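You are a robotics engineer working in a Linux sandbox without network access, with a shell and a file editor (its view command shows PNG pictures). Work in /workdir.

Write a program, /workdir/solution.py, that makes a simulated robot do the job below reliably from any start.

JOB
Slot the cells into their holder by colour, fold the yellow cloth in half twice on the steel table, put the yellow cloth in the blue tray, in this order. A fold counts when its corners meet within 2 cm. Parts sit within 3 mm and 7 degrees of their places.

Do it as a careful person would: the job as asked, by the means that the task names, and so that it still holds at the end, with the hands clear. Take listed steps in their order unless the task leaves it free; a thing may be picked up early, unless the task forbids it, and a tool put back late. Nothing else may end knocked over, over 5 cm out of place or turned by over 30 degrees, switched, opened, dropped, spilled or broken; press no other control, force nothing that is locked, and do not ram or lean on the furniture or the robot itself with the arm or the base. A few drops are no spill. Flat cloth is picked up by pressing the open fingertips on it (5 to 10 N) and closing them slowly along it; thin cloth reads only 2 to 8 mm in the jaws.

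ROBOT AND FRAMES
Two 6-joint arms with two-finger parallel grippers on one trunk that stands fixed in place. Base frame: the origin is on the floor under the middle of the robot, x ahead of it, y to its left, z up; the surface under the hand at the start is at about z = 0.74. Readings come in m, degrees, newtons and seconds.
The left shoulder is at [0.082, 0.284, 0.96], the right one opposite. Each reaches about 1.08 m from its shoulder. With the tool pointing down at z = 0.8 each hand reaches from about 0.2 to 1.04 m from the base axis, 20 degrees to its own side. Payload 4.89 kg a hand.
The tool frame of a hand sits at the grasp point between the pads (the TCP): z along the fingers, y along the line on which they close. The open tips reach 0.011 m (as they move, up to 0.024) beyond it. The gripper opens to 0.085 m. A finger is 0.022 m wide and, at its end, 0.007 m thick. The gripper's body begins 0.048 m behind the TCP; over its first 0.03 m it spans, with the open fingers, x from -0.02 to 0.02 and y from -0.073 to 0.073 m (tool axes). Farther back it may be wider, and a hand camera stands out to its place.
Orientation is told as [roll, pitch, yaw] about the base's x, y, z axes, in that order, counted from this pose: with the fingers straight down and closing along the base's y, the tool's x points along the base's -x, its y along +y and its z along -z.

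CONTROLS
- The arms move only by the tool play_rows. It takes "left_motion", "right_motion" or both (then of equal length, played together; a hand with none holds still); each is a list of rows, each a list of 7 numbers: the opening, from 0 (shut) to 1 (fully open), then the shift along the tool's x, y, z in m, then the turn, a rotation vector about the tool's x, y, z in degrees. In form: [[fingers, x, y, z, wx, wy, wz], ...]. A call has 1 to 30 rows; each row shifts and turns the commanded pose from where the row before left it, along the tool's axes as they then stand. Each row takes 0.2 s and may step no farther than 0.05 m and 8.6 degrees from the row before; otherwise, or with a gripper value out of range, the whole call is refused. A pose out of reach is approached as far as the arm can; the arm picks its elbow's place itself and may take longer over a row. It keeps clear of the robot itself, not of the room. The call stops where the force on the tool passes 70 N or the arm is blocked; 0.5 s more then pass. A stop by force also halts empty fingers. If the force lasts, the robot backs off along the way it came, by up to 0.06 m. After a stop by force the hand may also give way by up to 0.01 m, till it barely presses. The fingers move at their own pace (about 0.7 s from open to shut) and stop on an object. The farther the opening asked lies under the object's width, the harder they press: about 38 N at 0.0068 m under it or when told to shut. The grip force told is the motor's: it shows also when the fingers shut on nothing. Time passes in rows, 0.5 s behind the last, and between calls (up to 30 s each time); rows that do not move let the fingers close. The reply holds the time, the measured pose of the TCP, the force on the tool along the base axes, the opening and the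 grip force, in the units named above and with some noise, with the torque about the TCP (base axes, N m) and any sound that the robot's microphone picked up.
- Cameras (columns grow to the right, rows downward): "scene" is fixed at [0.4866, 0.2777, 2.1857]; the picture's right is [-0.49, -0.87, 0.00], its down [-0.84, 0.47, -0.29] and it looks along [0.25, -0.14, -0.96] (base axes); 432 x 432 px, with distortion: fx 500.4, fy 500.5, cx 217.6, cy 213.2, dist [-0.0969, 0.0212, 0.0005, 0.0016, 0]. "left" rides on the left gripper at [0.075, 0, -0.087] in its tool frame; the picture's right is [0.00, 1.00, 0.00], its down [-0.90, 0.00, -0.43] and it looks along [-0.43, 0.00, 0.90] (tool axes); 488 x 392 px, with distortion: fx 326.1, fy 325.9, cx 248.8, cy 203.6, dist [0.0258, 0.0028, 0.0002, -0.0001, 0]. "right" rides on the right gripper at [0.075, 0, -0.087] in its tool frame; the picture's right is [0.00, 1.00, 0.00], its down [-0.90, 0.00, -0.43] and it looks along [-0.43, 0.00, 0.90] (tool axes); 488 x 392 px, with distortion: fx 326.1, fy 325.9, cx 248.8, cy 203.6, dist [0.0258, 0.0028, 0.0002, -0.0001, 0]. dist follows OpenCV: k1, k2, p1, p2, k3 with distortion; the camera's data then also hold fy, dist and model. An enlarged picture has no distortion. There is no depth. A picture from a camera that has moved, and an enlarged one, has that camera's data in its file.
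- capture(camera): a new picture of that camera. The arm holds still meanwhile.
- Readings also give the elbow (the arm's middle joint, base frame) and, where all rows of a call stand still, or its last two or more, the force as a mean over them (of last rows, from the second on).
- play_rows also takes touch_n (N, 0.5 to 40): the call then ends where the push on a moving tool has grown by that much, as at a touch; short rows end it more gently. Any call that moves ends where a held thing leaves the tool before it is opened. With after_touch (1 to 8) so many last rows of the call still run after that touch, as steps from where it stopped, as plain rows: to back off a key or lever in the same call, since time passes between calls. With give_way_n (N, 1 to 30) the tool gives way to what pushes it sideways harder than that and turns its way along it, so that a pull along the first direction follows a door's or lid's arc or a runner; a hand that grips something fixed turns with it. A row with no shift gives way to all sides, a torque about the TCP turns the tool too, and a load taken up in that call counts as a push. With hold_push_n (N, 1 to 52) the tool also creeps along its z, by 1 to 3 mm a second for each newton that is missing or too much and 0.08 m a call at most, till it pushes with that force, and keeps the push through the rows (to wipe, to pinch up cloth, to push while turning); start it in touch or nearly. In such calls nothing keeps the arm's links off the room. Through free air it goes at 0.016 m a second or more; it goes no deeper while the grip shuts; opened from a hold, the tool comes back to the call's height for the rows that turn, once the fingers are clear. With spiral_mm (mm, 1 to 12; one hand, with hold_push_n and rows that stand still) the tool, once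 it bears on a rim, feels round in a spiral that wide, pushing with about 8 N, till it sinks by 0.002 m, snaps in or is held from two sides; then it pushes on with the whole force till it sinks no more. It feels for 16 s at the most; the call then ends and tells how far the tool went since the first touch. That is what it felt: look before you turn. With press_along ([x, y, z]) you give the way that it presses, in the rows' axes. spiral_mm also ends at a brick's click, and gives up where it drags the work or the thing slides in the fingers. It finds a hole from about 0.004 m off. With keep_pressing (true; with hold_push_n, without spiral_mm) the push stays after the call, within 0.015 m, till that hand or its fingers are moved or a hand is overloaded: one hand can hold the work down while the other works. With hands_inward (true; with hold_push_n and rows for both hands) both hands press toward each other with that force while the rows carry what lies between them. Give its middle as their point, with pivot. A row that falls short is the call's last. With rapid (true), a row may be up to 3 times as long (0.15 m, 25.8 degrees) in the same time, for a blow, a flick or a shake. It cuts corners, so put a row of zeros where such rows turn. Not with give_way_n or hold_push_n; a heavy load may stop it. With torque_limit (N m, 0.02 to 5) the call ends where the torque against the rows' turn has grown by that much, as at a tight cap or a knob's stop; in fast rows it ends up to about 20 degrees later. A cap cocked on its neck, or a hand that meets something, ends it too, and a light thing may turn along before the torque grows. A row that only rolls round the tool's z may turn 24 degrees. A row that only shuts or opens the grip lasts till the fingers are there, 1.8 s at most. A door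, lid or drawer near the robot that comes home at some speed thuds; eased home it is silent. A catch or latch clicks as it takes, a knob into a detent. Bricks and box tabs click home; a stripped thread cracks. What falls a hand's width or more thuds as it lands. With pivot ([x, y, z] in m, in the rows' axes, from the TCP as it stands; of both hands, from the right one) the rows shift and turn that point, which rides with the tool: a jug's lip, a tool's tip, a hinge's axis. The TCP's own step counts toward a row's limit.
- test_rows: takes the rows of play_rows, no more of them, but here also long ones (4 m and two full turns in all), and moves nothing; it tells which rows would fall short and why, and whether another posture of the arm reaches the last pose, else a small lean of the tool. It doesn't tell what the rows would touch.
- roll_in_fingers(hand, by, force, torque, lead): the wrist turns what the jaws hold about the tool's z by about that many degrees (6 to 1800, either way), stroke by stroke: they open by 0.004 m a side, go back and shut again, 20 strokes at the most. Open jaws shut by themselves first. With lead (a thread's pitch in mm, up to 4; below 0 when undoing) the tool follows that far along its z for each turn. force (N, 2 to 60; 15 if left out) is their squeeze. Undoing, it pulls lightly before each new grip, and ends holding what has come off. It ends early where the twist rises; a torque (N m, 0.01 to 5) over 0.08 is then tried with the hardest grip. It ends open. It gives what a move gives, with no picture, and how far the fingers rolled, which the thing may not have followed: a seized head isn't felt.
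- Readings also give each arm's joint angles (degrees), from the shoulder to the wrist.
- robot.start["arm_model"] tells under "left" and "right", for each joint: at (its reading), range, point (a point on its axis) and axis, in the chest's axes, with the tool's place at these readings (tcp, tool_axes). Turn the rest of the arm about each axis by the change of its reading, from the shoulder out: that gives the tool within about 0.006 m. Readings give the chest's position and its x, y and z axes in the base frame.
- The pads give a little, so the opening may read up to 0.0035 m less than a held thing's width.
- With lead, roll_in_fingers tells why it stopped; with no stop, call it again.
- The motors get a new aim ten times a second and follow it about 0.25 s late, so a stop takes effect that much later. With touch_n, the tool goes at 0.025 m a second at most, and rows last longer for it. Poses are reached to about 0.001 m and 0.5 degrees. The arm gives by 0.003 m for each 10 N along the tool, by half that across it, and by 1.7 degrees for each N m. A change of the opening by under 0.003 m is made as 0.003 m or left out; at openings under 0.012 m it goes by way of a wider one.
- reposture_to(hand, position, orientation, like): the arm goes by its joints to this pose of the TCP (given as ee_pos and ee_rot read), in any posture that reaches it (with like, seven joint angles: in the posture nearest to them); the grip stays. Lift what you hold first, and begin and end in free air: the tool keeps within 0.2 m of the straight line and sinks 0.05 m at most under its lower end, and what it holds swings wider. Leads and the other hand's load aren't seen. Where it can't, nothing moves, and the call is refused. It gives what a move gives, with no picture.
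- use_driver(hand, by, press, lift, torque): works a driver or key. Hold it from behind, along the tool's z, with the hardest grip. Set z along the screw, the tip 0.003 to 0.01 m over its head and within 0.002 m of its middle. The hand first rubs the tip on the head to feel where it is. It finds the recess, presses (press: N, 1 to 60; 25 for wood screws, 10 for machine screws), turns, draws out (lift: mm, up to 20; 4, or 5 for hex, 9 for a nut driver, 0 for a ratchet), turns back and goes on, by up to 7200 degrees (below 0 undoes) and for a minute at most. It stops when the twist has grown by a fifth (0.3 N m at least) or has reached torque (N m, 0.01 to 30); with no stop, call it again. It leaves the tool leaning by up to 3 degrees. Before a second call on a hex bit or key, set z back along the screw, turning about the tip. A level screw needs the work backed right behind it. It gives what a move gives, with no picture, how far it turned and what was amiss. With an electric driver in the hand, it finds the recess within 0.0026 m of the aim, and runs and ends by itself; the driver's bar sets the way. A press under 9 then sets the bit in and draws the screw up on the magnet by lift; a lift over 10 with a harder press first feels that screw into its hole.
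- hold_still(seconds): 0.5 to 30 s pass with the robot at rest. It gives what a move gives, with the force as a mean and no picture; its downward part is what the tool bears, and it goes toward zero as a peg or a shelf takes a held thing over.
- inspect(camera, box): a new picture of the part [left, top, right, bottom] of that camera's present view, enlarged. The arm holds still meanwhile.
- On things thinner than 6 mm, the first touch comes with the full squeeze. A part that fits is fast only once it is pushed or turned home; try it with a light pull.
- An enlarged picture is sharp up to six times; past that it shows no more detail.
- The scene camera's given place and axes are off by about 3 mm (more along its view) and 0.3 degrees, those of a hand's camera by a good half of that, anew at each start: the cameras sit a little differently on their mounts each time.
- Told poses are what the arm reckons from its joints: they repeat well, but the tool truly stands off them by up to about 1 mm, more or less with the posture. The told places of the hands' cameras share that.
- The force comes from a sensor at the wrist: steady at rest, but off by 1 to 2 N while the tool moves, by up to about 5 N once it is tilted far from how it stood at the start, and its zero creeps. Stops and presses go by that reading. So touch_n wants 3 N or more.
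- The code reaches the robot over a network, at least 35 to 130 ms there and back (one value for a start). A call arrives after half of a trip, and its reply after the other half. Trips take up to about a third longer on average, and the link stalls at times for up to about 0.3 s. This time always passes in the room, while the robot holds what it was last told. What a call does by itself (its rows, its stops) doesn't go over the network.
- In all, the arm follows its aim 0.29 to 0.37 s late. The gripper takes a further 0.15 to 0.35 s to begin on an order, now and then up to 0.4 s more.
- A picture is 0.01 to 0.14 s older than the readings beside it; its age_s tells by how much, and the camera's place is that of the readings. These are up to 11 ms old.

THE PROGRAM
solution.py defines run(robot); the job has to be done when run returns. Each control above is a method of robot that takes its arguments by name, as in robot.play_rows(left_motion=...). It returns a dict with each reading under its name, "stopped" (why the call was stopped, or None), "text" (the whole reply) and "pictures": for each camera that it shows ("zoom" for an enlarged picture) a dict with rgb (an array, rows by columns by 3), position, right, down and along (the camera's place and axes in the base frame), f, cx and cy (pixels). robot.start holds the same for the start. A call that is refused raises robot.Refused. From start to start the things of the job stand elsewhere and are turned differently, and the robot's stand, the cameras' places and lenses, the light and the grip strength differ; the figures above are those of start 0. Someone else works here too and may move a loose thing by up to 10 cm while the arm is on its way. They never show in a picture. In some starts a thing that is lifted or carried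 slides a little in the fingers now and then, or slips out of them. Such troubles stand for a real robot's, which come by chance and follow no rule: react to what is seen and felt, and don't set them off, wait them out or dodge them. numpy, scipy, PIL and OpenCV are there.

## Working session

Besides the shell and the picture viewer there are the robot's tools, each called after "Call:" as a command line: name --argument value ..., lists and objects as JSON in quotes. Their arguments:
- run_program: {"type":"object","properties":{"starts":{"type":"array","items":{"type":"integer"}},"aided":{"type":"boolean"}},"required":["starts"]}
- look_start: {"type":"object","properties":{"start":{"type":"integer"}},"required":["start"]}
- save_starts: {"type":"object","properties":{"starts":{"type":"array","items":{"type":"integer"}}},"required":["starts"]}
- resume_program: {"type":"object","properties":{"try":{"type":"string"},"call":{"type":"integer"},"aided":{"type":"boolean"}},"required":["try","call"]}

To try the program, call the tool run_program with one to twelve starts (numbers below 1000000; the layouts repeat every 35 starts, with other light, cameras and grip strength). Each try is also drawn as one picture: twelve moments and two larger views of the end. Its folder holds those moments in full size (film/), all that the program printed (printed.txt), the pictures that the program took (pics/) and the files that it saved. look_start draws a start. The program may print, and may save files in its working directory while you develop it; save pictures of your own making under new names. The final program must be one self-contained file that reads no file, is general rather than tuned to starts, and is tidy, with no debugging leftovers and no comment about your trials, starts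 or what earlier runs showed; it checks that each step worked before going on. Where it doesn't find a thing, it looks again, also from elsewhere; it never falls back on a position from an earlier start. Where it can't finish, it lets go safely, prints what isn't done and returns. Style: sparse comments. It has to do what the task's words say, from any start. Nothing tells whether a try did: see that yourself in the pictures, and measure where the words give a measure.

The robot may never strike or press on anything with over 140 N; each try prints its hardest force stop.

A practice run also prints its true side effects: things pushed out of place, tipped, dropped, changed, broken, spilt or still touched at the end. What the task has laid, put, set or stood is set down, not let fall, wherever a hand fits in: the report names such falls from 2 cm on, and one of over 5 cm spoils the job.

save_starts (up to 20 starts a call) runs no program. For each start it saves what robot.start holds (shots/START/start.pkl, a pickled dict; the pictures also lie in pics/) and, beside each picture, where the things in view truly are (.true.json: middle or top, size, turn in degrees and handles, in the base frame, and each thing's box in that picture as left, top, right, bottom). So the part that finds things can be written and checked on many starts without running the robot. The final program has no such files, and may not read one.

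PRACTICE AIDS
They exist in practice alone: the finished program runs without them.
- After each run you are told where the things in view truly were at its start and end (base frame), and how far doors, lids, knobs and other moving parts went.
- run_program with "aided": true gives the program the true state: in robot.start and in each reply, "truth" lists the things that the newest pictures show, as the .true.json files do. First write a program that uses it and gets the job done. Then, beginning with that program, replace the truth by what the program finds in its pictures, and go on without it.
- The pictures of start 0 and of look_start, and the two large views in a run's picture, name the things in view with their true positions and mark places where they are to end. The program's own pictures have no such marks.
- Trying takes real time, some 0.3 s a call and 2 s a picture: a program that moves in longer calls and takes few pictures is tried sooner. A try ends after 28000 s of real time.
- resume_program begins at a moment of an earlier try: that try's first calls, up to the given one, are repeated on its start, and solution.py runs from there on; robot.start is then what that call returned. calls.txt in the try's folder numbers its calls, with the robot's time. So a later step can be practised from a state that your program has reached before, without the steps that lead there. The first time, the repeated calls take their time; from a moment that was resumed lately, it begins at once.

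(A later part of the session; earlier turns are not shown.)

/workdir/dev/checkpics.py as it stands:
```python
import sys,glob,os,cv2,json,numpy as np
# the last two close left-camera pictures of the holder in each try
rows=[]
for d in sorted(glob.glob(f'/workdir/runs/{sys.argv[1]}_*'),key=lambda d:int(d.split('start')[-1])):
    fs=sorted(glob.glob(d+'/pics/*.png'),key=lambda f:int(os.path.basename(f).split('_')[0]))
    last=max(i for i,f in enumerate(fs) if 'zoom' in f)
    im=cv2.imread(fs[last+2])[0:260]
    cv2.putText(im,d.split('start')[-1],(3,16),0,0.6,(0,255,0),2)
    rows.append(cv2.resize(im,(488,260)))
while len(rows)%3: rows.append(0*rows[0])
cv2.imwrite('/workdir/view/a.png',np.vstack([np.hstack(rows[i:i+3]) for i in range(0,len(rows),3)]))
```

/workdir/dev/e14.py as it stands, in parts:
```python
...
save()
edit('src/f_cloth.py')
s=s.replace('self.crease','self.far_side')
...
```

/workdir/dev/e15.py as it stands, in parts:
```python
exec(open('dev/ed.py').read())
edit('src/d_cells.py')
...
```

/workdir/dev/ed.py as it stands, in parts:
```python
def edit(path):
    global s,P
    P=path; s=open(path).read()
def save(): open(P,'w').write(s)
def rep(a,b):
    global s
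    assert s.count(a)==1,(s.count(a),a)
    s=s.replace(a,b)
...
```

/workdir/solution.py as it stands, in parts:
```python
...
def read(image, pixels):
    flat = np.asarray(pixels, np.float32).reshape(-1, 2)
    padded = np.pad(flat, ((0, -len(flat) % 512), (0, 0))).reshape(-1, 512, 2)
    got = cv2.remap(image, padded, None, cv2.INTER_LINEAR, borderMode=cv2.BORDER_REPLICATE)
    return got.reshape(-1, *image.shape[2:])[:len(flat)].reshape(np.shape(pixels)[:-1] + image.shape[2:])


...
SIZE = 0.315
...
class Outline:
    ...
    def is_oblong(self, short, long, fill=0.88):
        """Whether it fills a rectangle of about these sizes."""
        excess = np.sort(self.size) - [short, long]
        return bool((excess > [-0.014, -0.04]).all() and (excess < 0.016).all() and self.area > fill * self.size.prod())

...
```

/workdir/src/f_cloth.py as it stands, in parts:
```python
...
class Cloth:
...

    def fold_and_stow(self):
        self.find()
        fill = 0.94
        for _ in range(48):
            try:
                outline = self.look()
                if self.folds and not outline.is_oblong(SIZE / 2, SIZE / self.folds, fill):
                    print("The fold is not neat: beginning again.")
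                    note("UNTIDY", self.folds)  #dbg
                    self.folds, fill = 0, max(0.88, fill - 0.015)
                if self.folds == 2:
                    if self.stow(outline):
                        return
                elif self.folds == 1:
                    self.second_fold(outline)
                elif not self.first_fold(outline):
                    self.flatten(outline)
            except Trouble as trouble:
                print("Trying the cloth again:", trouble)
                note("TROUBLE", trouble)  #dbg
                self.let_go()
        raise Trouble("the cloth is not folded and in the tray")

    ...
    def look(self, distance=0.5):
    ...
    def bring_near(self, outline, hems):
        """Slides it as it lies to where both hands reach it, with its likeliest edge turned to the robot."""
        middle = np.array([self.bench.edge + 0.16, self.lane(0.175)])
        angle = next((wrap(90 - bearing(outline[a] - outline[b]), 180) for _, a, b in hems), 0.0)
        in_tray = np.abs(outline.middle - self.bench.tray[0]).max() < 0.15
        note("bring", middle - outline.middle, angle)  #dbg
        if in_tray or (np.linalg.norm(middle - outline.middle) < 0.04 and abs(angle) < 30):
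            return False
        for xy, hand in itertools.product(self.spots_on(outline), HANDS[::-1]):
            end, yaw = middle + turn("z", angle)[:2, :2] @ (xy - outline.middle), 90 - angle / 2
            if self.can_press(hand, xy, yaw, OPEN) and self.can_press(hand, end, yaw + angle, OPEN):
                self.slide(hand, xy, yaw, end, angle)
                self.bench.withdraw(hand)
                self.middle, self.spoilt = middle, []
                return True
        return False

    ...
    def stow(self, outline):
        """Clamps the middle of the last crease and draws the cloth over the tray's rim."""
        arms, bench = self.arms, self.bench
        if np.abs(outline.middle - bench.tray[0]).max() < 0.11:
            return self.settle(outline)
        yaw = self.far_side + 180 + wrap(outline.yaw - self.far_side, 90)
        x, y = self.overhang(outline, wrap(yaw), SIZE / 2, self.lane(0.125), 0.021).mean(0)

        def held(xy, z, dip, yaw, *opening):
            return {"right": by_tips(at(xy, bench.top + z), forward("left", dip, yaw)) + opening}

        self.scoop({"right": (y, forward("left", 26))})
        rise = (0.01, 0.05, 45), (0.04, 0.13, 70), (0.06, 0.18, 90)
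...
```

```bash
cd /workdir && python3 - <<'E'
exec(open('dev/ed.py').read())
edit('src/f_cloth.py')
rep('''                outline = self.look()
                if self.folds and not outline.is_oblong(SIZE / 2, SIZE / self.folds, fill):
''','''                outline = self.look()
                spare = 0.012 if self.folds == 2 and not self.in_tray(outline) else 0.0
                if self.folds and not outline.is_oblong(SIZE / 2, SIZE / self.folds, fill + spare):
''')
rep('''    def fold_and_stow(self):
''','''    def in_tray(self, outline, reach=0.11):
        return np.abs(outline.middle - self.bench.tray[0]).max() < reach

    def fold_and_stow(self):
''')
rep('''        in_tray = np.abs(outline.middle - self.bench.tray[0]).max() < 0.15
''','')
rep('''        if in_tray or (np.linalg.norm''','''        if self.in_tray(outline, 0.15) or (np.linalg.norm''')
rep('''        if np.abs(outline.middle - bench.tray[0]).max() < 0.11:
            return self.settle''','''        if self.in_tray(outline):
            return self.settle''')
save()
E
./build.sh final && python3 dev/lint.py && cp solution.py dev/final_v3.py && diff dev/final_v2.py dev/final_v3.py; python3 -c "
import random
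random.seed(20261226)
seen=set();out=[]
while len(out)<12:
    s=random.randrange(1000,1000000)
    if s%35 not in seen: seen.add(s%35); out.append(s)
print(out,[s%35 for s in out])"
```

```text
1546 solution.py
never used []
undefined set()
attrs never read set()
longest 120 0
1089a1090,1092
>     def in_tray(self, outline, reach=0.11):
>         return np.abs(outline.middle - self.bench.tray[0]).max() < reach
> 
1096c1099,1100
<                 if self.folds and not outline.is_oblong(SIZE / 2, SIZE / self.folds, fill):
---
>                 spare = 0.012 if self.folds == 2 and not self.in_tray(outline) else 0.0
>                 if self.folds and not outline.is_oblong(SIZE / 2, SIZE / self.folds, fill + spare):
1281,1282c1285
<         in_tray = np.abs(outline.middle - self.bench.tray[0]).max() < 0.15
<         if in_tray or (np.linalg.norm(middle - outline.middle) < 0.04 and abs(angle) < 30):
---
>         if self.in_tray(outline, 0.15) or (np.linalg.norm(middle - outline.middle) < 0.04 and abs(angle) < 30):
1454c1457
<         if np.abs(outline.middle - bench.tray[0]).max() < 0.11:
---
>         if self.in_tray(outline):
[168850, 683169, 740718, 893491, 816745, 846104, 452259, 315222, 679833, 426442, 82424, 214012] [10, 4, 13, 11, 20, 14, 24, 12, 28, 2, 34, 22]
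```

Call:
run_program --starts '[168850,683169,740718,893491,816745,846104,452259,315222,679833,426442,82424,214012]'

```text
start 168850: the program ran to its end; ended at 506 s after 275 calls; force stops 0; side effects: none; picture: runs/061_start168850/film.png
truly, at the start (base frame, m): red reference cell middle [0.781, 0.501, 0.764], turned -115.0 degrees; orange reference cell middle [0.58, 0.284, 0.764], turned -73.0 degrees; yellow reference cell middle [0.702, 0.186, 0.764], turned -40.0 degrees; green reference cell middle [0.788, 0.275, 0.764], turned -25.0 degrees; blue reference cell middle [0.648, 0.164, 0.764], turned 125.0 degrees; purple reference cell middle [0.662, 0.291, 0.764], turned -73.0 degrees; pink reference cell middle [0.759, 0.238, 0.764], turned -24.0 degrees; white reference cell middle [0.716, 0.413, 0.764], turned 113.0 degrees; grey reference cell middle [0.758, 0.103, 0.764], turned 2.0 degrees; black reference cell middle [0.749, 0.309, 0.764], turned 5.0 degrees; yellow cloth middle [0.735, -0.05, 0.757], its own corners [[0.746, -0.005, 0.741], [0.775, -0.127, 0.741], [0.707, -0.163, 0.741], [0.613, 0.051, 0.741]], 33% lying open; steel table top [0.974, -0.01, 0.74], turned -90.0 degrees; cel tray top [0.79, -0.35, 0.744], turned -90.0 degrees; wooden cell holder middle [0.86, 0.3, 0.753], turned -90.0 degrees; blue tray middle [0.79, -0.35, 0.751], turned -90.0 degrees
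truly, at the end (base frame, m): red reference cell middle [0.879, 0.38, 0.772], turned -90.0 degrees; orange reference cell middle [0.878, 0.34, 0.772], turned -90.0 degrees; yellow reference cell middle [0.878, 0.3, 0.772], turned -90.0 degrees; green reference cell middle [0.878, 0.26, 0.772], turned -90.0 degrees; blue reference cell middle [0.878, 0.22, 0.772], turned -90.0 degrees; purple reference cell middle [0.836, 0.38, 0.772], turned -90.0 degrees; pink reference cell middle [0.835, 0.34, 0.772], turned -91.0 degrees; white reference cell middle [0.835, 0.3, 0.772], turned -92.0 degrees; grey reference cell middle [0.835, 0.26, 0.772], turned -90.0 degrees; black reference cell middle [0.835, 0.22, 0.772], turned -90.0 degrees; yellow cloth middle [0.786, -0.356, 0.748], its own corners [[0.712, -0.277, 0.756], [0.711, -0.284, 0.745], [0.712, -0.278, 0.752], [0.716, -0.28, 0.753]], 26% lying open; steel table top [0.974, -0.01, 0.74], turned -90.0 degrees; cel tray top [0.79, -0.35, 0.744], turned -90.0 degrees; blue tray middle [0.79, -0.35, 0.751], turned -90.0 degrees
Done.

start 683169: the program ran to its end; ended at 582 s after 314 calls; force stops 0; side effects: none; picture: runs/061_start683169/film.png
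truly, at the start (base frame, m): red reference cell middle [0.908, 0.331, 0.764], turned 118.0 degrees; orange reference cell middle [0.79, 0.254, 0.764], turned 42.0 degrees; yellow reference cell middle [0.871, -0.005, 0.764], turned 100.0 degrees; green reference cell middle [0.771, 0.386, 0.764], turned 53.0 degrees; blue reference cell middle [0.774, 0.198, 0.764], turned 4.0 degrees; purple reference cell middle [0.954, 0.359, 0.764], turned 94.0 degrees; pink reference cell middle [0.865, 0.083, 0.764], turned 25.0 degrees; white reference cell middle [0.756, 0.309, 0.764], turned 133.0 degrees; grey reference cell middle [0.765, 0.064, 0.764], turned -38.0 degrees; black reference cell middle [0.844, 0.217, 0.764], turned 151.0 degrees; yellow cloth middle [0.927, -0.17, 0.757], its own corners [[0.93, -0.109, 0.741], [0.995, -0.22, 0.741], [0.928, -0.285, 0.741], [0.787, -0.09, 0.741]], 33% lying open; steel table top [1.074, -0.11, 0.74], turned -90.0 degrees; cel tray top [0.89, -0.45, 0.744], turned -90.0 degrees; wooden cell holder middle [0.96, 0.2, 0.753], turned -90.0 degrees
truly, at the end (base frame, m): red reference cell middle [0.978, 0.28, 0.772], turned -91.0 degrees; orange reference cell middle [0.977, 0.24, 0.772], turned -92.0 degrees; yellow reference cell middle [0.977, 0.2, 0.772], turned -91.0 degrees; green reference cell middle [0.976, 0.16, 0.772], turned -91.0 degrees; blue reference cell middle [0.976, 0.12, 0.772], turned -90.0 degrees; purple reference cell middle [0.936, 0.281, 0.772], turned -91.0 degrees; pink reference cell middle [0.935, 0.241, 0.772], turned -91.0 degrees; white reference cell middle [0.935, 0.201, 0.772], turned -91.0 degrees; grey reference cell middle [0.934, 0.161, 0.772], turned -90.0 degrees; black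 reference cell middle [0.934, 0.121, 0.772], turned -90.0 degrees; yellow cloth middle [0.884, -0.451, 0.748], its own corners [[0.806, -0.374, 0.749], [0.812, -0.378, 0.745], [0.814, -0.377, 0.746], [0.81, -0.372, 0.746]], 27% lying open; steel table top [1.074, -0.11, 0.74], turned -90.0 degrees; cel tray top [0.89, -0.45, 0.744], turned -90.0 degrees
Done.

start 740718: the program ran to its end; ended at 522 s after 282 calls; force stops 0; side effects: none; picture: runs/061_start740718/film.png
truly, at the start (base frame, m): red reference cell middle [0.806, 0.37, 0.764], turned -40.0 degrees; orange reference cell middle [0.722, 0.324, 0.764], turned -39.0 degrees; yellow reference cell middle [0.763, 0.058, 0.764], turned -178.0 degrees; green reference cell middle [0.855, 0.397, 0.764], turned -177.0 degrees; blue reference cell middle [0.676, 0.183, 0.764], turned -37.0 degrees; purple reference cell middle [0.933, 0.399, 0.764], turned -105.0 degrees; pink reference cell middle [0.798, 0.145, 0.764], turned 93.0 degrees; white reference cell middle [0.744, 0.436, 0.764], turned 50.0 degrees; grey reference cell middle [0.648, 0.139, 0.764], turned -76.0 degrees; black reference cell middle [0.815, 0.224, 0.764], turned -132.0 degrees; yellow cloth middle [0.817, -0.101, 0.756], its own corners [[0.844, -0.061, 0.741], [0.857, -0.171, 0.741], [0.799, -0.223, 0.741], [0.697, -0.004, 0.742]], 34% lying open; steel table top [1.024, -0.06, 0.74], turned -90.0 degrees; cel tray top [0.84, -0.4, 0.744], turned -90.0 degrees; wooden cell holder middle [0.91, 0.25, 0.753], turned -90.0 degrees
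truly, at the end (base frame, m): red reference cell middle [0.933, 0.33, 0.772], turned -90.0 degrees; orange reference cell middle [0.934, 0.29, 0.772], turned -90.0 degrees; yellow reference cell middle [0.934, 0.25, 0.772], turned -90.0 degrees; green reference cell middle [0.934, 0.21, 0.772], turned -90.0 degrees; blue reference cell middle [0.934, 0.17, 0.772], turned -90.0 degrees; purple reference cell middle [0.892, 0.329, 0.772], turned -90.0 degrees; pink reference cell middle [0.891, 0.29, 0.772], turned -90.0 degrees; white reference cell middle [0.892, 0.25, 0.772], turned -90.0 degrees; grey reference cell middle [0.892, 0.209, 0.772], turned -90.0 degrees; black reference cell middle [0.893, 0.169, 0.772], turned -90.0 degrees; yellow cloth middle [0.837, -0.398, 0.748], its own corners [[0.756, -0.324, 0.751], [0.762, -0.329, 0.745], [0.764, -0.324, 0.746], [0.761, -0.322, 0.75]], 27% lying open; steel table top [1.024, -0.06, 0.74], turned -90.0 degrees; cel tray top [0.84, -0.4, 0.744], turned -90.0 degrees
Done.

start 893491: the program ran to its end; ended at 507 s after 275 calls; force stops 0; side effects: none; picture: runs/061_start893491/film.png
truly, at the start (base frame, m): red reference cell middle [0.801, 0.476, 0.764], turned 172.0 degrees; orange reference cell middle [0.693, 0.227, 0.764], turned -113.0 degrees; yellow reference cell middle [0.792, 0.177, 0.764], turned 60.0 degrees; green reference cell middle [0.667, 0.537, 0.764], turned 4.0 degrees; blue reference cell middle [0.679, 0.189, 0.764], turned 63.0 degrees; purple reference cell middle [0.784, 0.389, 0.764], turned -13.0 degrees; pink reference cell middle [0.831, 0.222, 0.764], turned 136.0 degrees; white reference cell middle [0.719, 0.462, 0.764], turned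 177.0 degrees; grey reference cell middle [0.617, 0.285, 0.764], turned 158.0 degrees; black reference cell middle [0.722, 0.263, 0.764], turned -155.0 degrees; yellow cloth middle [0.753, -0.034, 0.758], its own corners [[0.757, 0.004, 0.741], [0.83, -0.068, 0.741], [0.763, -0.16, 0.741], [0.598, 0.015, 0.741]], 32% lying open; steel table top [0.974, 0.04, 0.74], turned -90.0 degrees; cel tray top [0.79, -0.3, 0.744], turned -90.0 degrees; blue tray middle [0.79, -0.3, 0.751], turned -90.0 degrees; wooden cell holder middle [0.86, 0.35, 0.753], turned -90.0 degrees
truly, at the end (base frame, m): red reference cell middle [0.882, 0.43, 0.772], turned -90.0 degrees; orange reference cell middle [0.882, 0.39, 0.772], turned -91.0 degrees; yellow reference cell middle [0.882, 0.35, 0.772], turned -90.0 degrees; green reference cell middle [0.882, 0.31, 0.772], turned -90.0 degrees; blue reference cell middle [0.882, 0.27, 0.772], turned -90.0 degrees; purple reference cell middle [0.84, 0.429, 0.772], turned -90.0 degrees; pink reference cell middle [0.84, 0.39, 0.772], turned -90.0 degrees; white reference cell middle [0.84, 0.35, 0.772], turned -90.0 degrees; grey reference cell middle [0.84, 0.31, 0.772], turned -90.0 degrees; black reference cell middle [0.84, 0.27, 0.772], turned -90.0 degrees; yellow cloth middle [0.788, -0.299, 0.748], its own corners [[0.709, -0.224, 0.75], [0.713, -0.228, 0.745], [0.716, -0.222, 0.746], [0.717, -0.22, 0.75]], 27% lying open; steel table top [0.974, 0.04, 0.74], turned -90.0 degrees; cel tray top [0.79, -0.3, 0.744], turned -90.0 degrees
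Done.

start 816745: the program ran to its end; ended at 527 s after 285 calls; force stops 0; side effects: none; picture: runs/061_start816745/film.png
truly, at the start (base frame, m): red reference cell middle [0.906, 0.598, 0.764], turned -95.0 degrees; orange reference cell middle [0.82, 0.439, 0.764], turned 17.0 degrees; yellow reference cell middle [0.765, 0.108, 0.764], turned -65.0 degrees; green reference cell middle [0.736, 0.546, 0.764], turned 54.0 degrees; blue reference cell middle [0.735, 0.208, 0.764], turned 107.0 degrees; purple reference cell middle [0.708, 0.307, 0.764], turned -46.0 degrees; pink reference cell middle [0.883, 0.187, 0.764], turned 88.0 degrees; white reference cell middle [0.779, 0.41, 0.764], turned -95.0 degrees; grey reference cell middle [0.662, 0.331, 0.764], turned -66.0 degrees; black reference cell middle [0.828, 0.391, 0.764], turned 167.0 degrees; yellow cloth middle [0.805, 0.042, 0.759], its own corners [[0.8, 0.086, 0.741], [0.887, 0.04, 0.741], [0.851, -0.053, 0.741], [0.654, 0.083, 0.741]], 32% lying open; steel table top [1.024, 0.04, 0.74], turned -90.0 degrees; cel tray top [0.84, -0.3, 0.744], turned -90.0 degrees; blue tray middle [0.84, -0.3, 0.751], turned -90.0 degrees; wooden cell holder middle [0.91, 0.35, 0.753], turned -90.0 degrees
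truly, at the end (base frame, m): red reference cell middle [0.93, 0.429, 0.772], turned -90.0 degrees; orange reference cell middle [0.93, 0.39, 0.772], turned -89.0 degrees; yellow reference cell middle [0.93, 0.349, 0.772], turned -90.0 degrees; green reference cell middle [0.931, 0.31, 0.772], turned -90.0 degrees; blue reference cell middle [0.931, 0.27, 0.772], turned -90.0 degrees; purple reference cell middle [0.888, 0.429, 0.772], turned -90.0 degrees; pink reference cell middle [0.888, 0.39, 0.772], turned -90.0 degrees; white reference cell middle [0.889, 0.349, 0.772], turned -90.0 degrees; grey reference cell middle [0.889, 0.309, 0.772], turned -90.0 degrees; black reference cell middle [0.889, 0.269, 0.772], turned -90.0 degrees; yellow cloth middle [0.838, -0.299, 0.748], its own corners [[0.76, -0.225, 0.751], [0.763, -0.227, 0.745], [0.766, -0.224, 0.746], [0.764, -0.221, 0.752]], 27% lying open; steel table top [1.024, 0.04, 0.74], turned -90.0 degrees; cel tray top [0.84, -0.3, 0.744], turned -90.0 degrees
Done.

start 846104: the program ran to its end; ended at 508 s after 273 calls; force stops 0; side effects: none; picture: runs/061_start846104/film.png
truly, at the start (base frame, m): red reference cell middle [0.682, 0.399, 0.764], turned 30.0 degrees; orange reference cell middle [0.689, 0.352, 0.764], turned -85.0 degrees; yellow reference cell middle [0.857, 0.07, 0.764], turned -57.0 degrees; green reference cell middle [0.649, 0.513, 0.764], turned -16.0 degrees; blue reference cell middle [0.649, 0.248, 0.764], turned 64.0 degrees; purple reference cell middle [0.717, 0.479, 0.764], turned -125.0 degrees; pink reference cell middle [0.666, 0.169, 0.764], turned 21.0 degrees; white reference cell middle [0.708, 0.296, 0.764], turned -8.0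 degrees; grey reference cell middle [0.779, 0.2, 0.764], turned 143.0 degrees; black reference cell middle [0.752, 0.25, 0.764], turned -98.0 degrees; yellow cloth middle [0.748, -0.014, 0.756], its own corners [[0.768, 0.025, 0.741], [0.784, -0.084, 0.741], [0.725, -0.116, 0.741], [0.658, 0.11, 0.741]], 31% lying open; steel table top [0.974, 0.04, 0.74], turned -90.0 degrees; cel tray top [0.79, -0.3, 0.744], turned -90.0 degrees; wooden cell holder middle [0.86, 0.35, 0.753], turned -90.0 degrees; blue tray middle [0.79, -0.3, 0.751], turned -90.0 degrees
truly, at the end (base frame, m): red reference cell middle [0.884, 0.43, 0.772], turned -91.0 degrees; orange reference cell middle [0.883, 0.389, 0.772], turned -90.0 degrees; yellow reference cell middle [0.883, 0.349, 0.772], turned -90.0 degrees; green reference cell middle [0.883, 0.31, 0.772], turned -90.0 degrees; blue reference cell middle [0.883, 0.27, 0.772], turned -90.0 degrees; purple reference cell middle [0.841, 0.429, 0.772], turned -90.0 degrees; pink reference cell middle [0.841, 0.389, 0.772], turned -90.0 degrees; white reference cell middle [0.841, 0.349, 0.772], turned -91.0 degrees; grey reference cell middle [0.841, 0.309, 0.772], turned -90.0 degrees; black reference cell middle [0.841, 0.269, 0.772], turned -90.0 degrees; yellow cloth middle [0.786, -0.302, 0.748], its own corners [[0.711, -0.225, 0.752], [0.712, -0.229, 0.745], [0.714, -0.226, 0.746], [0.715, -0.224, 0.75]], 27% lying open; steel table top [0.974, 0.04, 0.74], turned -90.0 degrees; cel tray top [0.79, -0.3, 0.744], turned -90.0 degrees
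Done.

start 452259: the program ran to its end; ended at 524 s after 285 calls; force stops 0; side effects: none; picture: runs/061_start452259/film.png
truly, at the start (base frame, m): red reference cell middle [0.869, 0.369, 0.764], turned -110.0 degrees; orange reference cell middle [0.696, 0.125, 0.764], turned -84.0 degrees; yellow reference cell middle [0.812, 0.086, 0.764], turned 141.0 degrees; green reference cell middle [0.92, 0.379, 0.764], turned -137.0 degrees; blue reference cell middle [0.745, 0.169, 0.764], turned 21.0 degrees; purple reference cell middle [0.862, 0.289, 0.764], turned -175.0 degrees; pink reference cell middle [0.951, 0.065, 0.764], turned -169.0 degrees; white reference cell middle [0.8, 0.191, 0.764], turned -42.0 degrees; grey reference cell middle [0.772, 0.13, 0.764], turned 94.0 degrees; black reference cell middle [0.835, 0.208, 0.764], turned 70.0 degrees; yellow cloth middle [0.896, -0.071, 0.758], its own corners [[0.897, -0.023, 0.741], [0.981, -0.103, 0.741], [0.933, -0.157, 0.741], [0.747, -0.018, 0.741]], 31% lying open; steel table top [1.074, -0.06, 0.74], turned -90.0 degrees; cel tray top [0.89, -0.4, 0.744], turned -90.0 degrees; blue tray middle [0.89, -0.4, 0.751], turned -90.0 degrees
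truly, at the end (base frame, m): red reference cell middle [0.983, 0.33, 0.772], turned -91.0 degrees; orange reference cell middle [0.983, 0.29, 0.772], turned -90.0 degrees; yellow reference cell middle [0.983, 0.25, 0.772], turned -91.0 degrees; green reference cell middle [0.982, 0.209, 0.772], turned -90.0 degrees; blue reference cell middle [0.982, 0.17, 0.772], turned -90.0 degrees; purple reference cell middle [0.941, 0.33, 0.772], turned -90.0 degrees; pink reference cell middle [0.942, 0.29, 0.772], turned -91.0 degrees; white reference cell middle [0.941, 0.251, 0.772], turned -90.0 degrees; grey reference cell middle [0.94, 0.21, 0.772], turned -90.0 degrees; black reference cell middle [0.94, 0.17, 0.772], turned -90.0 degrees; yellow cloth middle [0.888, -0.399, 0.748], its own corners [[0.811, -0.324, 0.752], [0.813, -0.327, 0.745], [0.815, -0.322, 0.746], [0.816, -0.322, 0.749]], 27% lying open; steel table top [1.074, -0.06, 0.74], turned -90.0 degrees; cel tray top [0.89, -0.4, 0.744], turned -90.0 degrees
Done.

start 315222: the program ran to its end; ended at 522 s after 278 calls; force stops 0; side effects: none; picture: runs/061_start315222/film.png
truly, at the start (base frame, m): red reference cell middle [0.848, 0.458, 0.764], turned 156.0 degrees; orange reference cell middle [0.654, 0.31, 0.764], turned 15.0 degrees; yellow reference cell middle [0.773, 0.029, 0.764], turned -69.0 degrees; green reference cell middle [0.609, 0.336, 0.764], turned -179.0 degrees; blue reference cell middle [0.702, 0.152, 0.764], turned 9.0 degrees; purple reference cell middle [0.717, 0.259, 0.764], turned -8.0 degrees; pink reference cell middle [0.742, 0.174, 0.764], turned -180.0 degrees; white reference cell middle [0.783, 0.315, 0.764], turned 4.0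 degrees; grey reference cell middle [0.724, 0.063, 0.764], turned 0.0 degrees; black reference cell middle [0.648, 0.179, 0.764], turned 94.0 degrees; yellow cloth middle [0.755, -0.093, 0.758], its own corners [[0.784, -0.052, 0.741], [0.815, -0.165, 0.741], [0.724, -0.21, 0.741], [0.669, 0.032, 0.741]], 34% lying open; steel table top [0.974, -0.06, 0.74], turned -90.0 degrees; cel tray top [0.79, -0.4, 0.744], turned -90.0 degrees; wooden cell holder middle [0.86, 0.25, 0.753], turned -90.0 degrees
truly, at the end (base frame, m): red reference cell middle [0.885, 0.33, 0.772], turned -90.0 degrees; orange reference cell middle [0.886, 0.29, 0.772], turned -90.0 degrees; yellow reference cell middle [0.885, 0.249, 0.772], turned -90.0 degrees; green reference cell middle [0.885, 0.209, 0.772], turned -90.0 degrees; blue reference cell middle [0.886, 0.17, 0.772], turned -90.0 degrees; purple reference cell middle [0.844, 0.33, 0.772], turned -90.0 degrees; pink reference cell middle [0.844, 0.289, 0.772], turned -90.0 degrees; white reference cell middle [0.844, 0.249, 0.772], turned -90.0 degrees; grey reference cell middle [0.844, 0.209, 0.772], turned -90.0 degrees; black reference cell middle [0.844, 0.17, 0.772], turned -90.0 degrees; yellow cloth middle [0.787, -0.4, 0.748], its own corners [[0.71, -0.325, 0.751], [0.712, -0.328, 0.745], [0.713, -0.323, 0.746], [0.716, -0.322, 0.75]], 27% lying open; steel table top [0.974, -0.06, 0.74], turned -90.0 degrees; cel tray top [0.79, -0.4, 0.744], turned -90.0 degrees; blue tray middle [0.79, -0.4, 0.751], turned -90.0 degrees
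Done.

start 679833: the program ran to its end; ended at 508 s after 284 calls; force stops 0; side effects: none; picture: runs/061_start679833/film.png
truly, at the start (base frame, m): red reference cell middle [0.853, 0.487, 0.764], turned 102.0 degrees; orange reference cell middle [0.762, 0.377, 0.764], turned -129.0 degrees; yellow reference cell middle [0.793, 0.017, 0.764], turned 135.0 degrees; green reference cell middle [0.751, 0.436, 0.764], turned -31.0 degrees; blue reference cell middle [0.731, 0.129, 0.764], turned 131.0 degrees; purple reference cell middle [0.822, 0.251, 0.764], turned 149.0 degrees; pink reference cell middle [0.82, 0.107, 0.764], turned 169.0 degrees; white reference cell middle [0.761, 0.344, 0.764], turned -59.0 degrees; grey reference cell middle [0.782, 0.144, 0.764], turned -58.0 degrees; black reference cell middle [0.809, 0.348, 0.764], turned -110.0 degrees; yellow cloth middle [0.779, -0.111, 0.757], its own corners [[0.789, -0.068, 0.741], [0.838, -0.16, 0.741], [0.779, -0.21, 0.741], [0.655, -0.02, 0.741]], 31% lying open; steel table top [1.024, -0.06, 0.74], turned -90.0 degrees; cel tray top [0.84, -0.4, 0.744], turned -90.0 degrees; wooden cell holder middle [0.91, 0.25, 0.753], turned -90.0 degrees
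truly, at the end (base frame, m): red reference cell middle [0.935, 0.33, 0.772], turned -90.0 degrees; orange reference cell middle [0.935, 0.29, 0.772], turned -90.0 degrees; yellow reference cell middle [0.935, 0.25, 0.772], turned -90.0 degrees; green reference cell middle [0.935, 0.21, 0.772], turned -90.0 degrees; blue reference cell middle [0.934, 0.171, 0.772], turned -90.0 degrees; purple reference cell middle [0.893, 0.33, 0.772], turned -90.0 degrees; pink reference cell middle [0.893, 0.29, 0.772], turned -90.0 degrees; grey reference cell middle [0.893, 0.211, 0.772], turned -90.0 degrees; black reference cell middle [0.892, 0.17, 0.772], turned -90.0 degrees; yellow cloth middle [0.837, -0.403, 0.748], its own corners [[0.76, -0.328, 0.751], [0.762, -0.332, 0.745], [0.762, -0.328, 0.747], [0.766, -0.327, 0.75]], 26% lying open; steel table top [1.024, -0.06, 0.74], turned -90.0 degrees; cel tray top [0.84, -0.4, 0.744], turned -90.0 degrees
Done.

start 426442: the program ran to its end; ended at 561 s after 304 calls; force stops 0; side effects: none; picture: runs/061_start426442/film.png
truly, at the start (base frame, m): red reference cell middle [0.923, 0.462, 0.764], turned 29.0 degrees; orange reference cell middle [0.85, 0.217, 0.764], turned -140.0 degrees; yellow reference cell middle [0.971, 0.04, 0.764], turned 144.0 degrees; green reference cell middle [0.814, 0.387, 0.764], turned 35.0 degrees; blue reference cell middle [0.784, 0.265, 0.764], turned -132.0 degrees; purple reference cell middle [0.748, 0.293, 0.764], turned -114.0 degrees; white reference cell middle [0.74, 0.413, 0.764], turned -141.0 degrees; grey reference cell middle [0.732, 0.183, 0.764], turned 112.0 degrees; black reference cell middle [0.841, 0.287, 0.764], turned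 76.0 degrees; yellow cloth middle [0.876, -0.056, 0.759], its own corners [[0.884, -0.018, 0.741], [0.955, -0.097, 0.741], [0.902, -0.155, 0.741], [0.741, 0.022, 0.741]], 32% lying open; steel table top [1.074, -0.01, 0.74], turned -90.0 degrees; cel tray top [0.89, -0.35, 0.744], turned -90.0 degrees; blue tray middle [0.89, -0.35, 0.751], turned -90.0 degrees
truly, at the end (base frame, m): red reference cell middle [0.978, 0.381, 0.772], turned -90.0 degrees; orange reference cell middle [0.979, 0.34, 0.772], turned -90.0 degrees; yellow reference cell middle [0.979, 0.301, 0.772], turned -90.0 degrees; green reference cell middle [0.98, 0.261, 0.772], turned -90.0 degrees; blue reference cell middle [0.98, 0.221, 0.772], turned -90.0 degrees; purple reference cell middle [0.937, 0.38, 0.772], turned -91.0 degrees; pink reference cell middle [0.937, 0.34, 0.772], turned -91.0 degrees; grey reference cell middle [0.938, 0.261, 0.772], turned -90.0 degrees; black reference cell middle [0.938, 0.221, 0.772], turned -90.0 degrees; yellow cloth middle [0.891, -0.348, 0.748], its own corners [[0.811, -0.273, 0.752], [0.818, -0.278, 0.745], [0.819, -0.274, 0.746], [0.816, -0.27, 0.75]], 26% lying open; steel table top [1.074, -0.01, 0.74], turned -90.0 degrees; cel tray top [0.89, -0.35, 0.744], turned -90.0 degrees
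Done.

start 82424: the program ran to its end; ended at 561 s after 299 calls; force stops 0; side effects: none; picture: runs/061_start82424/film.png
truly, at the start (base frame, m): red reference cell middle [0.85, 0.518, 0.764], turned 133.0 degrees; orange reference cell middle [0.84, 0.311, 0.764], turned 82.0 degrees; yellow reference cell middle [0.885, 0.26, 0.764], turned 58.0 degrees; green reference cell middle [0.857, 0.399, 0.764], turned -5.0 degrees; blue reference cell middle [0.805, 0.186, 0.764], turned -155.0 degrees; purple reference cell middle [0.9, 0.385, 0.764], turned 35.0 degrees; pink reference cell middle [0.854, 0.192, 0.764], turned -45.0 degrees; white reference cell middle [0.742, 0.267, 0.764], turned -169.0 degrees; black reference cell middle [0.761, 0.13, 0.764], turned 149.0 degrees; yellow cloth middle [0.85, -0.089, 0.758], its own corners [[0.875, -0.059, 0.741], [0.889, -0.166, 0.741], [0.837, -0.198, 0.741], [0.744, 0.017, 0.741]], 31% lying open; steel table top [1.074, -0.06, 0.74], turned -90.0 degrees; cel tray top [0.89, -0.4, 0.744], turned -90.0 degrees
truly, at the end (base frame, m): green reference cell middle [0.979, 0.209, 0.772], turned -90.0 degrees; grey reference cell middle [0.937, 0.211, 0.772], turned -90.0 degrees; black reference cell middle [0.937, 0.17, 0.772], turned -90.0 degrees; yellow cloth middle [0.889, -0.399, 0.748], its own corners [[0.814, -0.321, 0.753], [0.815, -0.327, 0.745], [0.816, -0.321, 0.746], [0.819, -0.321, 0.749]], 27% lying open; steel table top [1.074, -0.06, 0.74], turned -90.0 degrees; cel tray top [0.89, -0.4, 0.744], turned -90.0 degrees
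Done.

start 214012: the program ran to its end; ended at 530 s after 279 calls; force stops 0; side effects: none; picture: runs/061_start214012/film.png
truly, at the start (base frame, m): red reference cell middle [0.676, 0.312, 0.764], turned -23.0 degrees; orange reference cell middle [0.712, 0.326, 0.764], turned 180.0 degrees; yellow reference cell middle [0.634, 0.057, 0.764], turned 162.0 degrees; green reference cell middle [0.615, 0.319, 0.764], turned 74.0 degrees; blue reference cell middle [0.735, 0.098, 0.764], turned 173.0 degrees; purple reference cell middle [0.812, 0.331, 0.764], turned 47.0 degrees; pink reference cell middle [0.775, 0.238, 0.764], turned 105.0 degrees; white reference cell middle [0.665, 0.204, 0.764], turned -66.0 degrees; grey reference cell middle [0.729, 0.156, 0.764], turned -41.0 degrees; black reference cell middle [0.688, 0.174, 0.764], turned -7.0 degrees; yellow cloth middle [0.757, -0.149, 0.759], its own corners [[0.75, -0.098, 0.741], [0.844, -0.176, 0.741], [0.798, -0.243, 0.741], [0.607, -0.095, 0.741]], 31% lying open; steel table top [0.974, -0.11, 0.74], turned -90.0 degrees; cel tray top [0.79, -0.45, 0.744], turned -90.0 degrees; blue tray middle [0.79, -0.45, 0.751], turned -90.0 degrees
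truly, at the end (base frame, m): red reference cell middle [0.88, 0.279, 0.772], turned -91.0 degrees; orange reference cell middle [0.879, 0.239, 0.772], turned -91.0 degrees; yellow reference cell middle [0.879, 0.199, 0.772], turned -91.0 degrees; green reference cell middle [0.878, 0.159, 0.772], turned -91.0 degrees; blue reference cell middle [0.878, 0.119, 0.772], turned -90.0 degrees; purple reference cell middle [0.838, 0.28, 0.772], turned -91.0 degrees; pink reference cell middle [0.837, 0.239, 0.772], turned -91.0 degrees; white reference cell middle [0.837, 0.199, 0.772], turned -91.0 degrees; grey reference cell middle [0.837, 0.16, 0.772], turned -91.0 degrees; black reference cell middle [0.836, 0.12, 0.772], turned -90.0 degrees; yellow cloth middle [0.786, -0.453, 0.748], its own corners [[0.708, -0.378, 0.749], [0.71, -0.381, 0.745], [0.713, -0.377, 0.746], [0.714, -0.375, 0.748]], 26% lying open; steel table top [0.974, -0.11, 0.74], turned -90.0 degrees; cel tray top [0.79, -0.45, 0.744], turned -90.0 degrees; blue tray middle [0.79, -0.45, 0.751], turned -90.0 degrees
Done.
```

```bash
cd /workdir && python3 dev/checkpics.py 061; for d in runs/061_*; do echo $d $(cat $d/printed.txt | tr '\n' '|'); done; ls runs/061_start82424; python3 - <<'E'
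import numpy as np, itertools
C={168850:[[0.712,-0.277,0.756],[0.711,-0.284,0.745],[0.712,-0.278,0.752],[0.716,-0.28,0.753]],
683169:[[0.806,-0.374,0.749],[0.812,-0.378,0.745],[0.814,-0.377,0.746],[0.81,-0.372,0.746]],
740718:[[0.756,-0.324,0.751],[0.762,-0.329,0.745],[0.764,-0.324,0.746],[0.761,-0.322,0.75]],
893491:[[0.709,-0.224,0.75],[0.713,-0.228,0.745],[0.716,-0.222,0.746],[0.717,-0.22,0.75]],
816745:[[0.76,-0.225,0.751],[0.763,-0.227,0.745],[0.766,-0.224,0.746],[0.764,-0.221,0.752]],
846104:[[0.711,-0.225,0.752],[0.712,-0.229,0.745],[0.714,-0.226,0.746],[0.715,-0.224,0.75]],
452259:[[0.811,-0.324,0.752],[0.813,-0.327,0.745],[0.815,-0.322,0.746],[0.816,-0.322,0.749]],
315222:[[0.71,-0.325,0.751],[0.712,-0.328,0.745],[0.713,-0.323,0.746],[0.716,-0.322,0.75]],
679833:[[0.76,-0.328,0.751],[0.762,-0.332,0.745],[0.762,-0.328,0.747],[0.766,-0.327,0.75]],
426442:[[0.811,-0.273,0.752],[0.818,-0.278,0.745],[0.819,-0.274,0.746],[0.816,-0.27,0.75]],
82424:[[0.814,-0.321,0.753],[0.815,-0.327,0.745],[0.816,-0.321,0.746],[0.819,-0.321,0.749]],
214012:[[0.708,-0.378,0.749],[0.71,-0.381,0.745],[0.713,-0.377,0.746],[0.714,-0.375,0.748]]}
for k,v in C.items():
    v=np.array(v); print(k, round(1000*max(np.linalg.norm(a-b) for a,b in itertools.combinations(v,2)),1))
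E
```

```text
runs/061_start168850 Done.|
runs/061_start214012 Done.|
runs/061_start315222 Done.|
runs/061_start426442 Done.|
runs/061_start452259 Done.|
runs/061_start679833 Done.|
runs/061_start683169 Done.|
runs/061_start740718 Done.|
runs/061_start816745 Done.|
runs/061_start82424 Done.|
runs/061_start846104 Done.|
runs/061_start893491 Done.|
calls.txt
film
film.png
pics
printed.txt
solution.py
168850 13.1
683169 9.1
740718 9.8
893491 10.2
816745 9.3
846104 8.1
452259 7.9
315222 8.8
679833 8.1
426442 11.1
82424 10.0
214012 7.8
```

View /workdir/view/a.png

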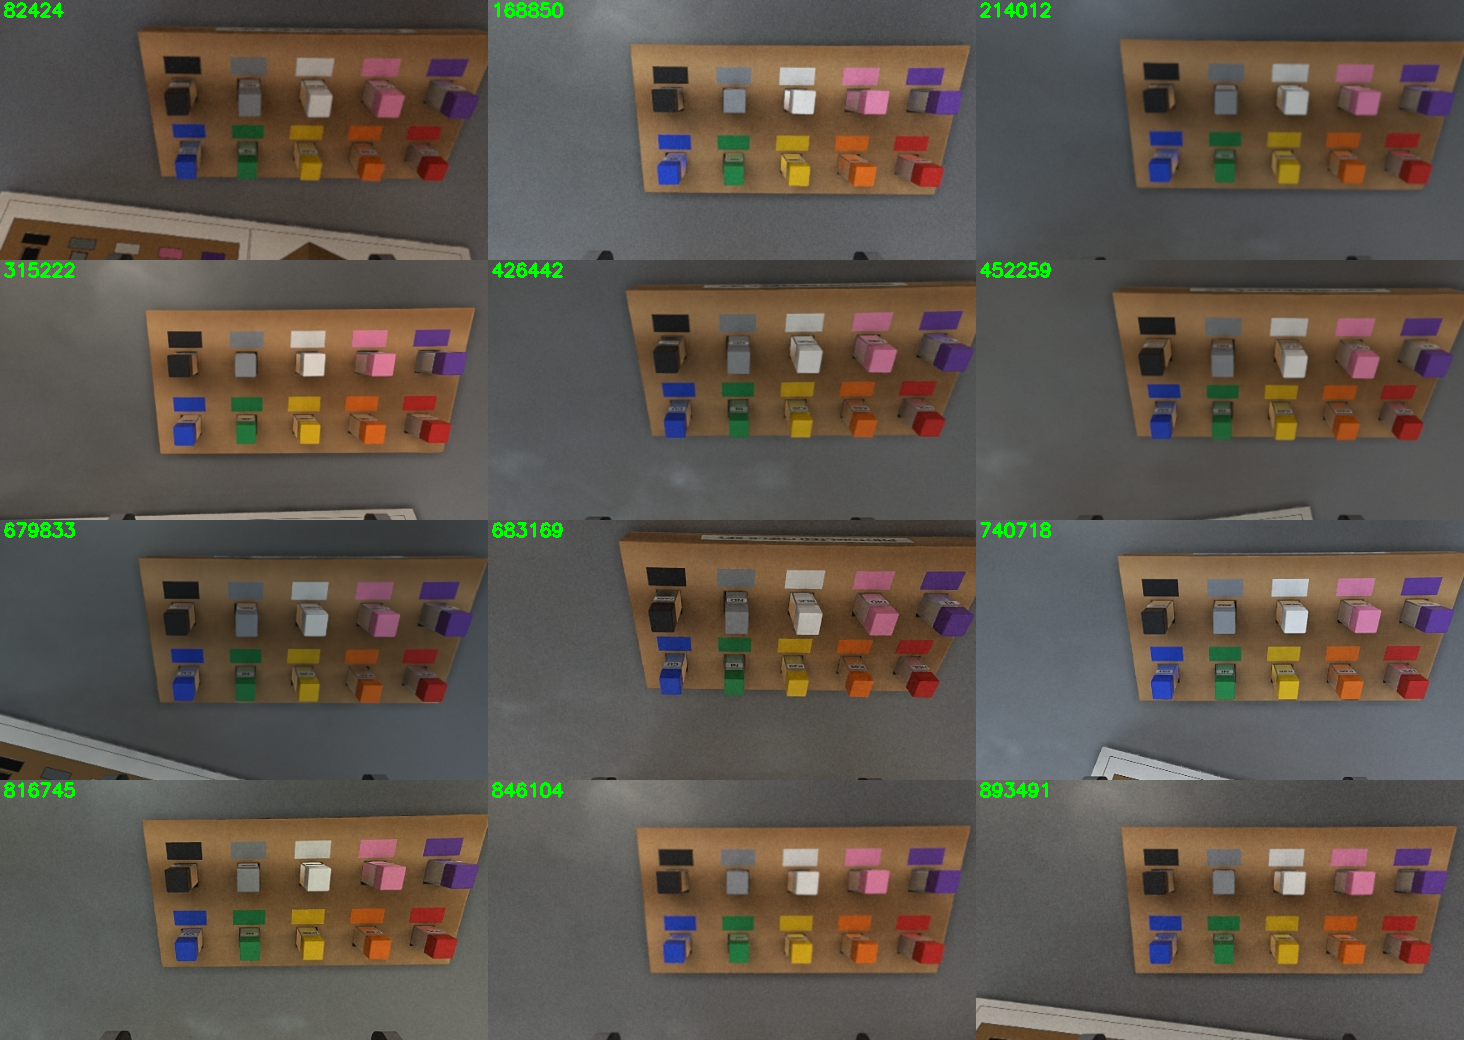

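```bash
cd /workdir && for f in redo clothonly full resume dbg x8 y; do echo "--- $f"; cat dev/$f.py; done; cat src/z_run.py; cat dev/sheet.py
```

```text
--- redo

_stow = Cloth.stow
def _stow2(self, outline):
    if np.abs(outline.middle - self.bench.tray[0]).max() < 0.11 and not hasattr(self, "redone"):
        self.redone = True; self.folds = 0
        note("UNTIDY", "forced")
        return False
    return _stow(self, outline)
Cloth.stow = _stow2
--- clothonly

def run(robot):
    arms = Arms(robot)
    bench = Bench(arms)
    bench.explore()
    cloth = Cloth(arms, bench)
    try:
        cloth.fold_and_stow()
    except Trouble as t:
        print("GAVE UP", t)
    arms.look("right")
    note("END", true_corners(cloth))
--- full

def run(robot):
    arms = Arms(robot)
    bench = Bench(arms)
    cloth = Cloth(arms, bench)
    bench.explore()
    try:
        Cells(arms, bench).slot_all(cloth)
    except Trouble as t:
        print("GAVE UP", t)
    note("CELLS DONE")
    try:
        cloth.fold_and_stow()
    except Trouble as t:
        print("GAVE UP", t)
    arms.look("right")
    note("END", true_corners(cloth))
    for hand in HANDS:
        bench.withdraw(hand)
--- resume


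def resumed(robot, E, Y):
    st = dict(robot.start); st["arm_model"] = {'left': {'point': [[0.06, 0.42, 0.0]]}, 'right': {'point': [[0.06, -0.42, 0.0]]}}
    pics = {}
    for h in HANDS:
        rep = robot.capture(camera=h); pics[h] = rep["pictures"][h]; st.update(rep)
    st["pictures"] = pics
    robot.start = st
    arms = Arms(robot); bench = Bench(arms)
    for h in HANDS:
        if st[h + "_gripper_force"] > 10: arms.opening[h] = 0.0
    bench.top, bench.edge = 0.7394, E - 0.010
    bench.tray = np.array([E + 0.207, Y - 0.34]), 0.0
    bench.holder = np.array([E + 0.279, Y + 0.31, 0.7654]), 0.0
    return arms, bench
def truth_of(arms, name="yellow cloth"):
    return next((t for t in arms.state.get("truth") or [] if t["name"] == name), None)
--- dbg


import time
np.set_printoptions(precision=4, suppress=True, linewidth=250, legacy="1.25")
CALLS = [0, 0.0]
_call = Arms.call
def _counted(self, name, **args):
    reply = _call(self, name, **args)
    CALLS[0] += 1; CALLS[1] = reply.get("time", CALLS[1])
    return reply
Arms.call = _counted
def note(*a):
    with open("log.txt", "a") as f:
        print(f"[{CALLS[0]} {CALLS[1]:.0f}]", *[round(float(x), 4) if isinstance(x, float) else x for x in a], file=f)
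def true_corners(c):
    for t in c.arms.state.get("truth") or []:
        if t["name"] == "yellow cloth":
            return "TRUE " + str(((np.array(t["own_corners"]) - [c.bench.edge, 0, 0.74]) * 1000).round().astype(int).tolist()).replace(" ", "")
    return ""
--- x8
def run(robot):
    arms, bench = resumed(robot, 0.5802, YY)
    c = Cloth(arms, bench)
    c.middle = np.array([bench.edge + 0.16, c.lane(0.175)])
    view = arms.look("right"); bench.register(view)
    outline = c.seen_in(view, c.middle, 0.3)
    note("start", true_corners(c))
    for s in (1, -1):
        arms.zoom("right", at(outline[outline.farthest(heading(45 * s))] - [0.015, 0.02 * s], bench.top), 0.04)
    y = c.lane(0.175)
    middles, ahead = outline.halfway()
    spots = {h: (middles[h] - SIDE[h] * 0.016 * across(ahead), bearing(ahead) - 90 * SIDE[h]) for h in HANDS}
    c.pinch(outline, spots)
    def both(x, z, lean=0, half=SIZE / 2 - 0.012):
        return c.pair(x, y, z, half, {h: turn("y", lean) @ downward(-90 * SIDE[h]) for h in HANDS})
    def T(tag):
        for h in HANDS: arms.look(h)
        note(tag, true_corners(c))
    lean = max(a for a in range(0, 26, 5) if not a or all(arms.reaches(h, *both(0.19, 0, a)[h]) for h in HANDS))
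    arms.move(c.over(spots, 0.185), both(-0.03, 0.19), step=0.03, roughly=True)
    T("hang")
    arms.move(both(-0.03, 0.1), both(0.09, 0.04, lean), both(0.18, 0.009, lean), step=0.025)
    T("down")
    arms.move({**{h: (None, None, 0.021) for h in HANDS}, "rows": 3},
              {**both(0.18 + 0.0008 * lean, 0.06, 0.8 * lean), "step": 0.03},
              both(0.18, 0.11), both(0.15, 0.25, half=0.2), roughly=True)
    c.middle = np.array([bench.edge + 0.11, y]); outline = c.look()
    for s in (1, -1):
        arms.zoom("right", at(outline[outline.farthest(heading(180 - 45 * s))] - [-0.015, 0.02 * s], bench.top), 0.04)
--- y
YY=0.04


def run(robot):
    arms = Arms(robot)
    bench = Bench(arms)
    cloth = Cloth(arms, bench)
    undone = "the cells are not all slotted, and the cloth is neither folded nor in the tray"
    try:
        bench.explore()
        Cells(arms, bench).slot_all(cloth)
        undone = "the cloth is not lying folded in the tray"
        cloth.fold_and_stow()
        print("Done.")
    except Trouble as trouble:
        print(f"Not done: {undone} ({trouble}).")
    for hand in HANDS:
        bench.withdraw(hand)
import sys,glob,os,cv2,numpy as np
fs=sorted(glob.glob(f'/workdir/runs/{sys.argv[1]}/pics/*.png'),key=lambda f:int(os.path.basename(f).split('_')[0]))
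fs=fs[int(sys.argv[2]):] if len(sys.argv)>2 else fs
ims=[]
for f in fs[:16]:
    im=cv2.resize(cv2.imread(f),(465,374)); cv2.putText(im,os.path.basename(f),(3,13),0,0.45,(0,255,0),1); ims.append(im)
while len(ims)%4: ims.append(0*ims[0])
cv2.imwrite('/workdir/view/a.png',np.vstack([np.hstack(ims[i:i+4]) for i in range(0,len(ims),4)]))
```

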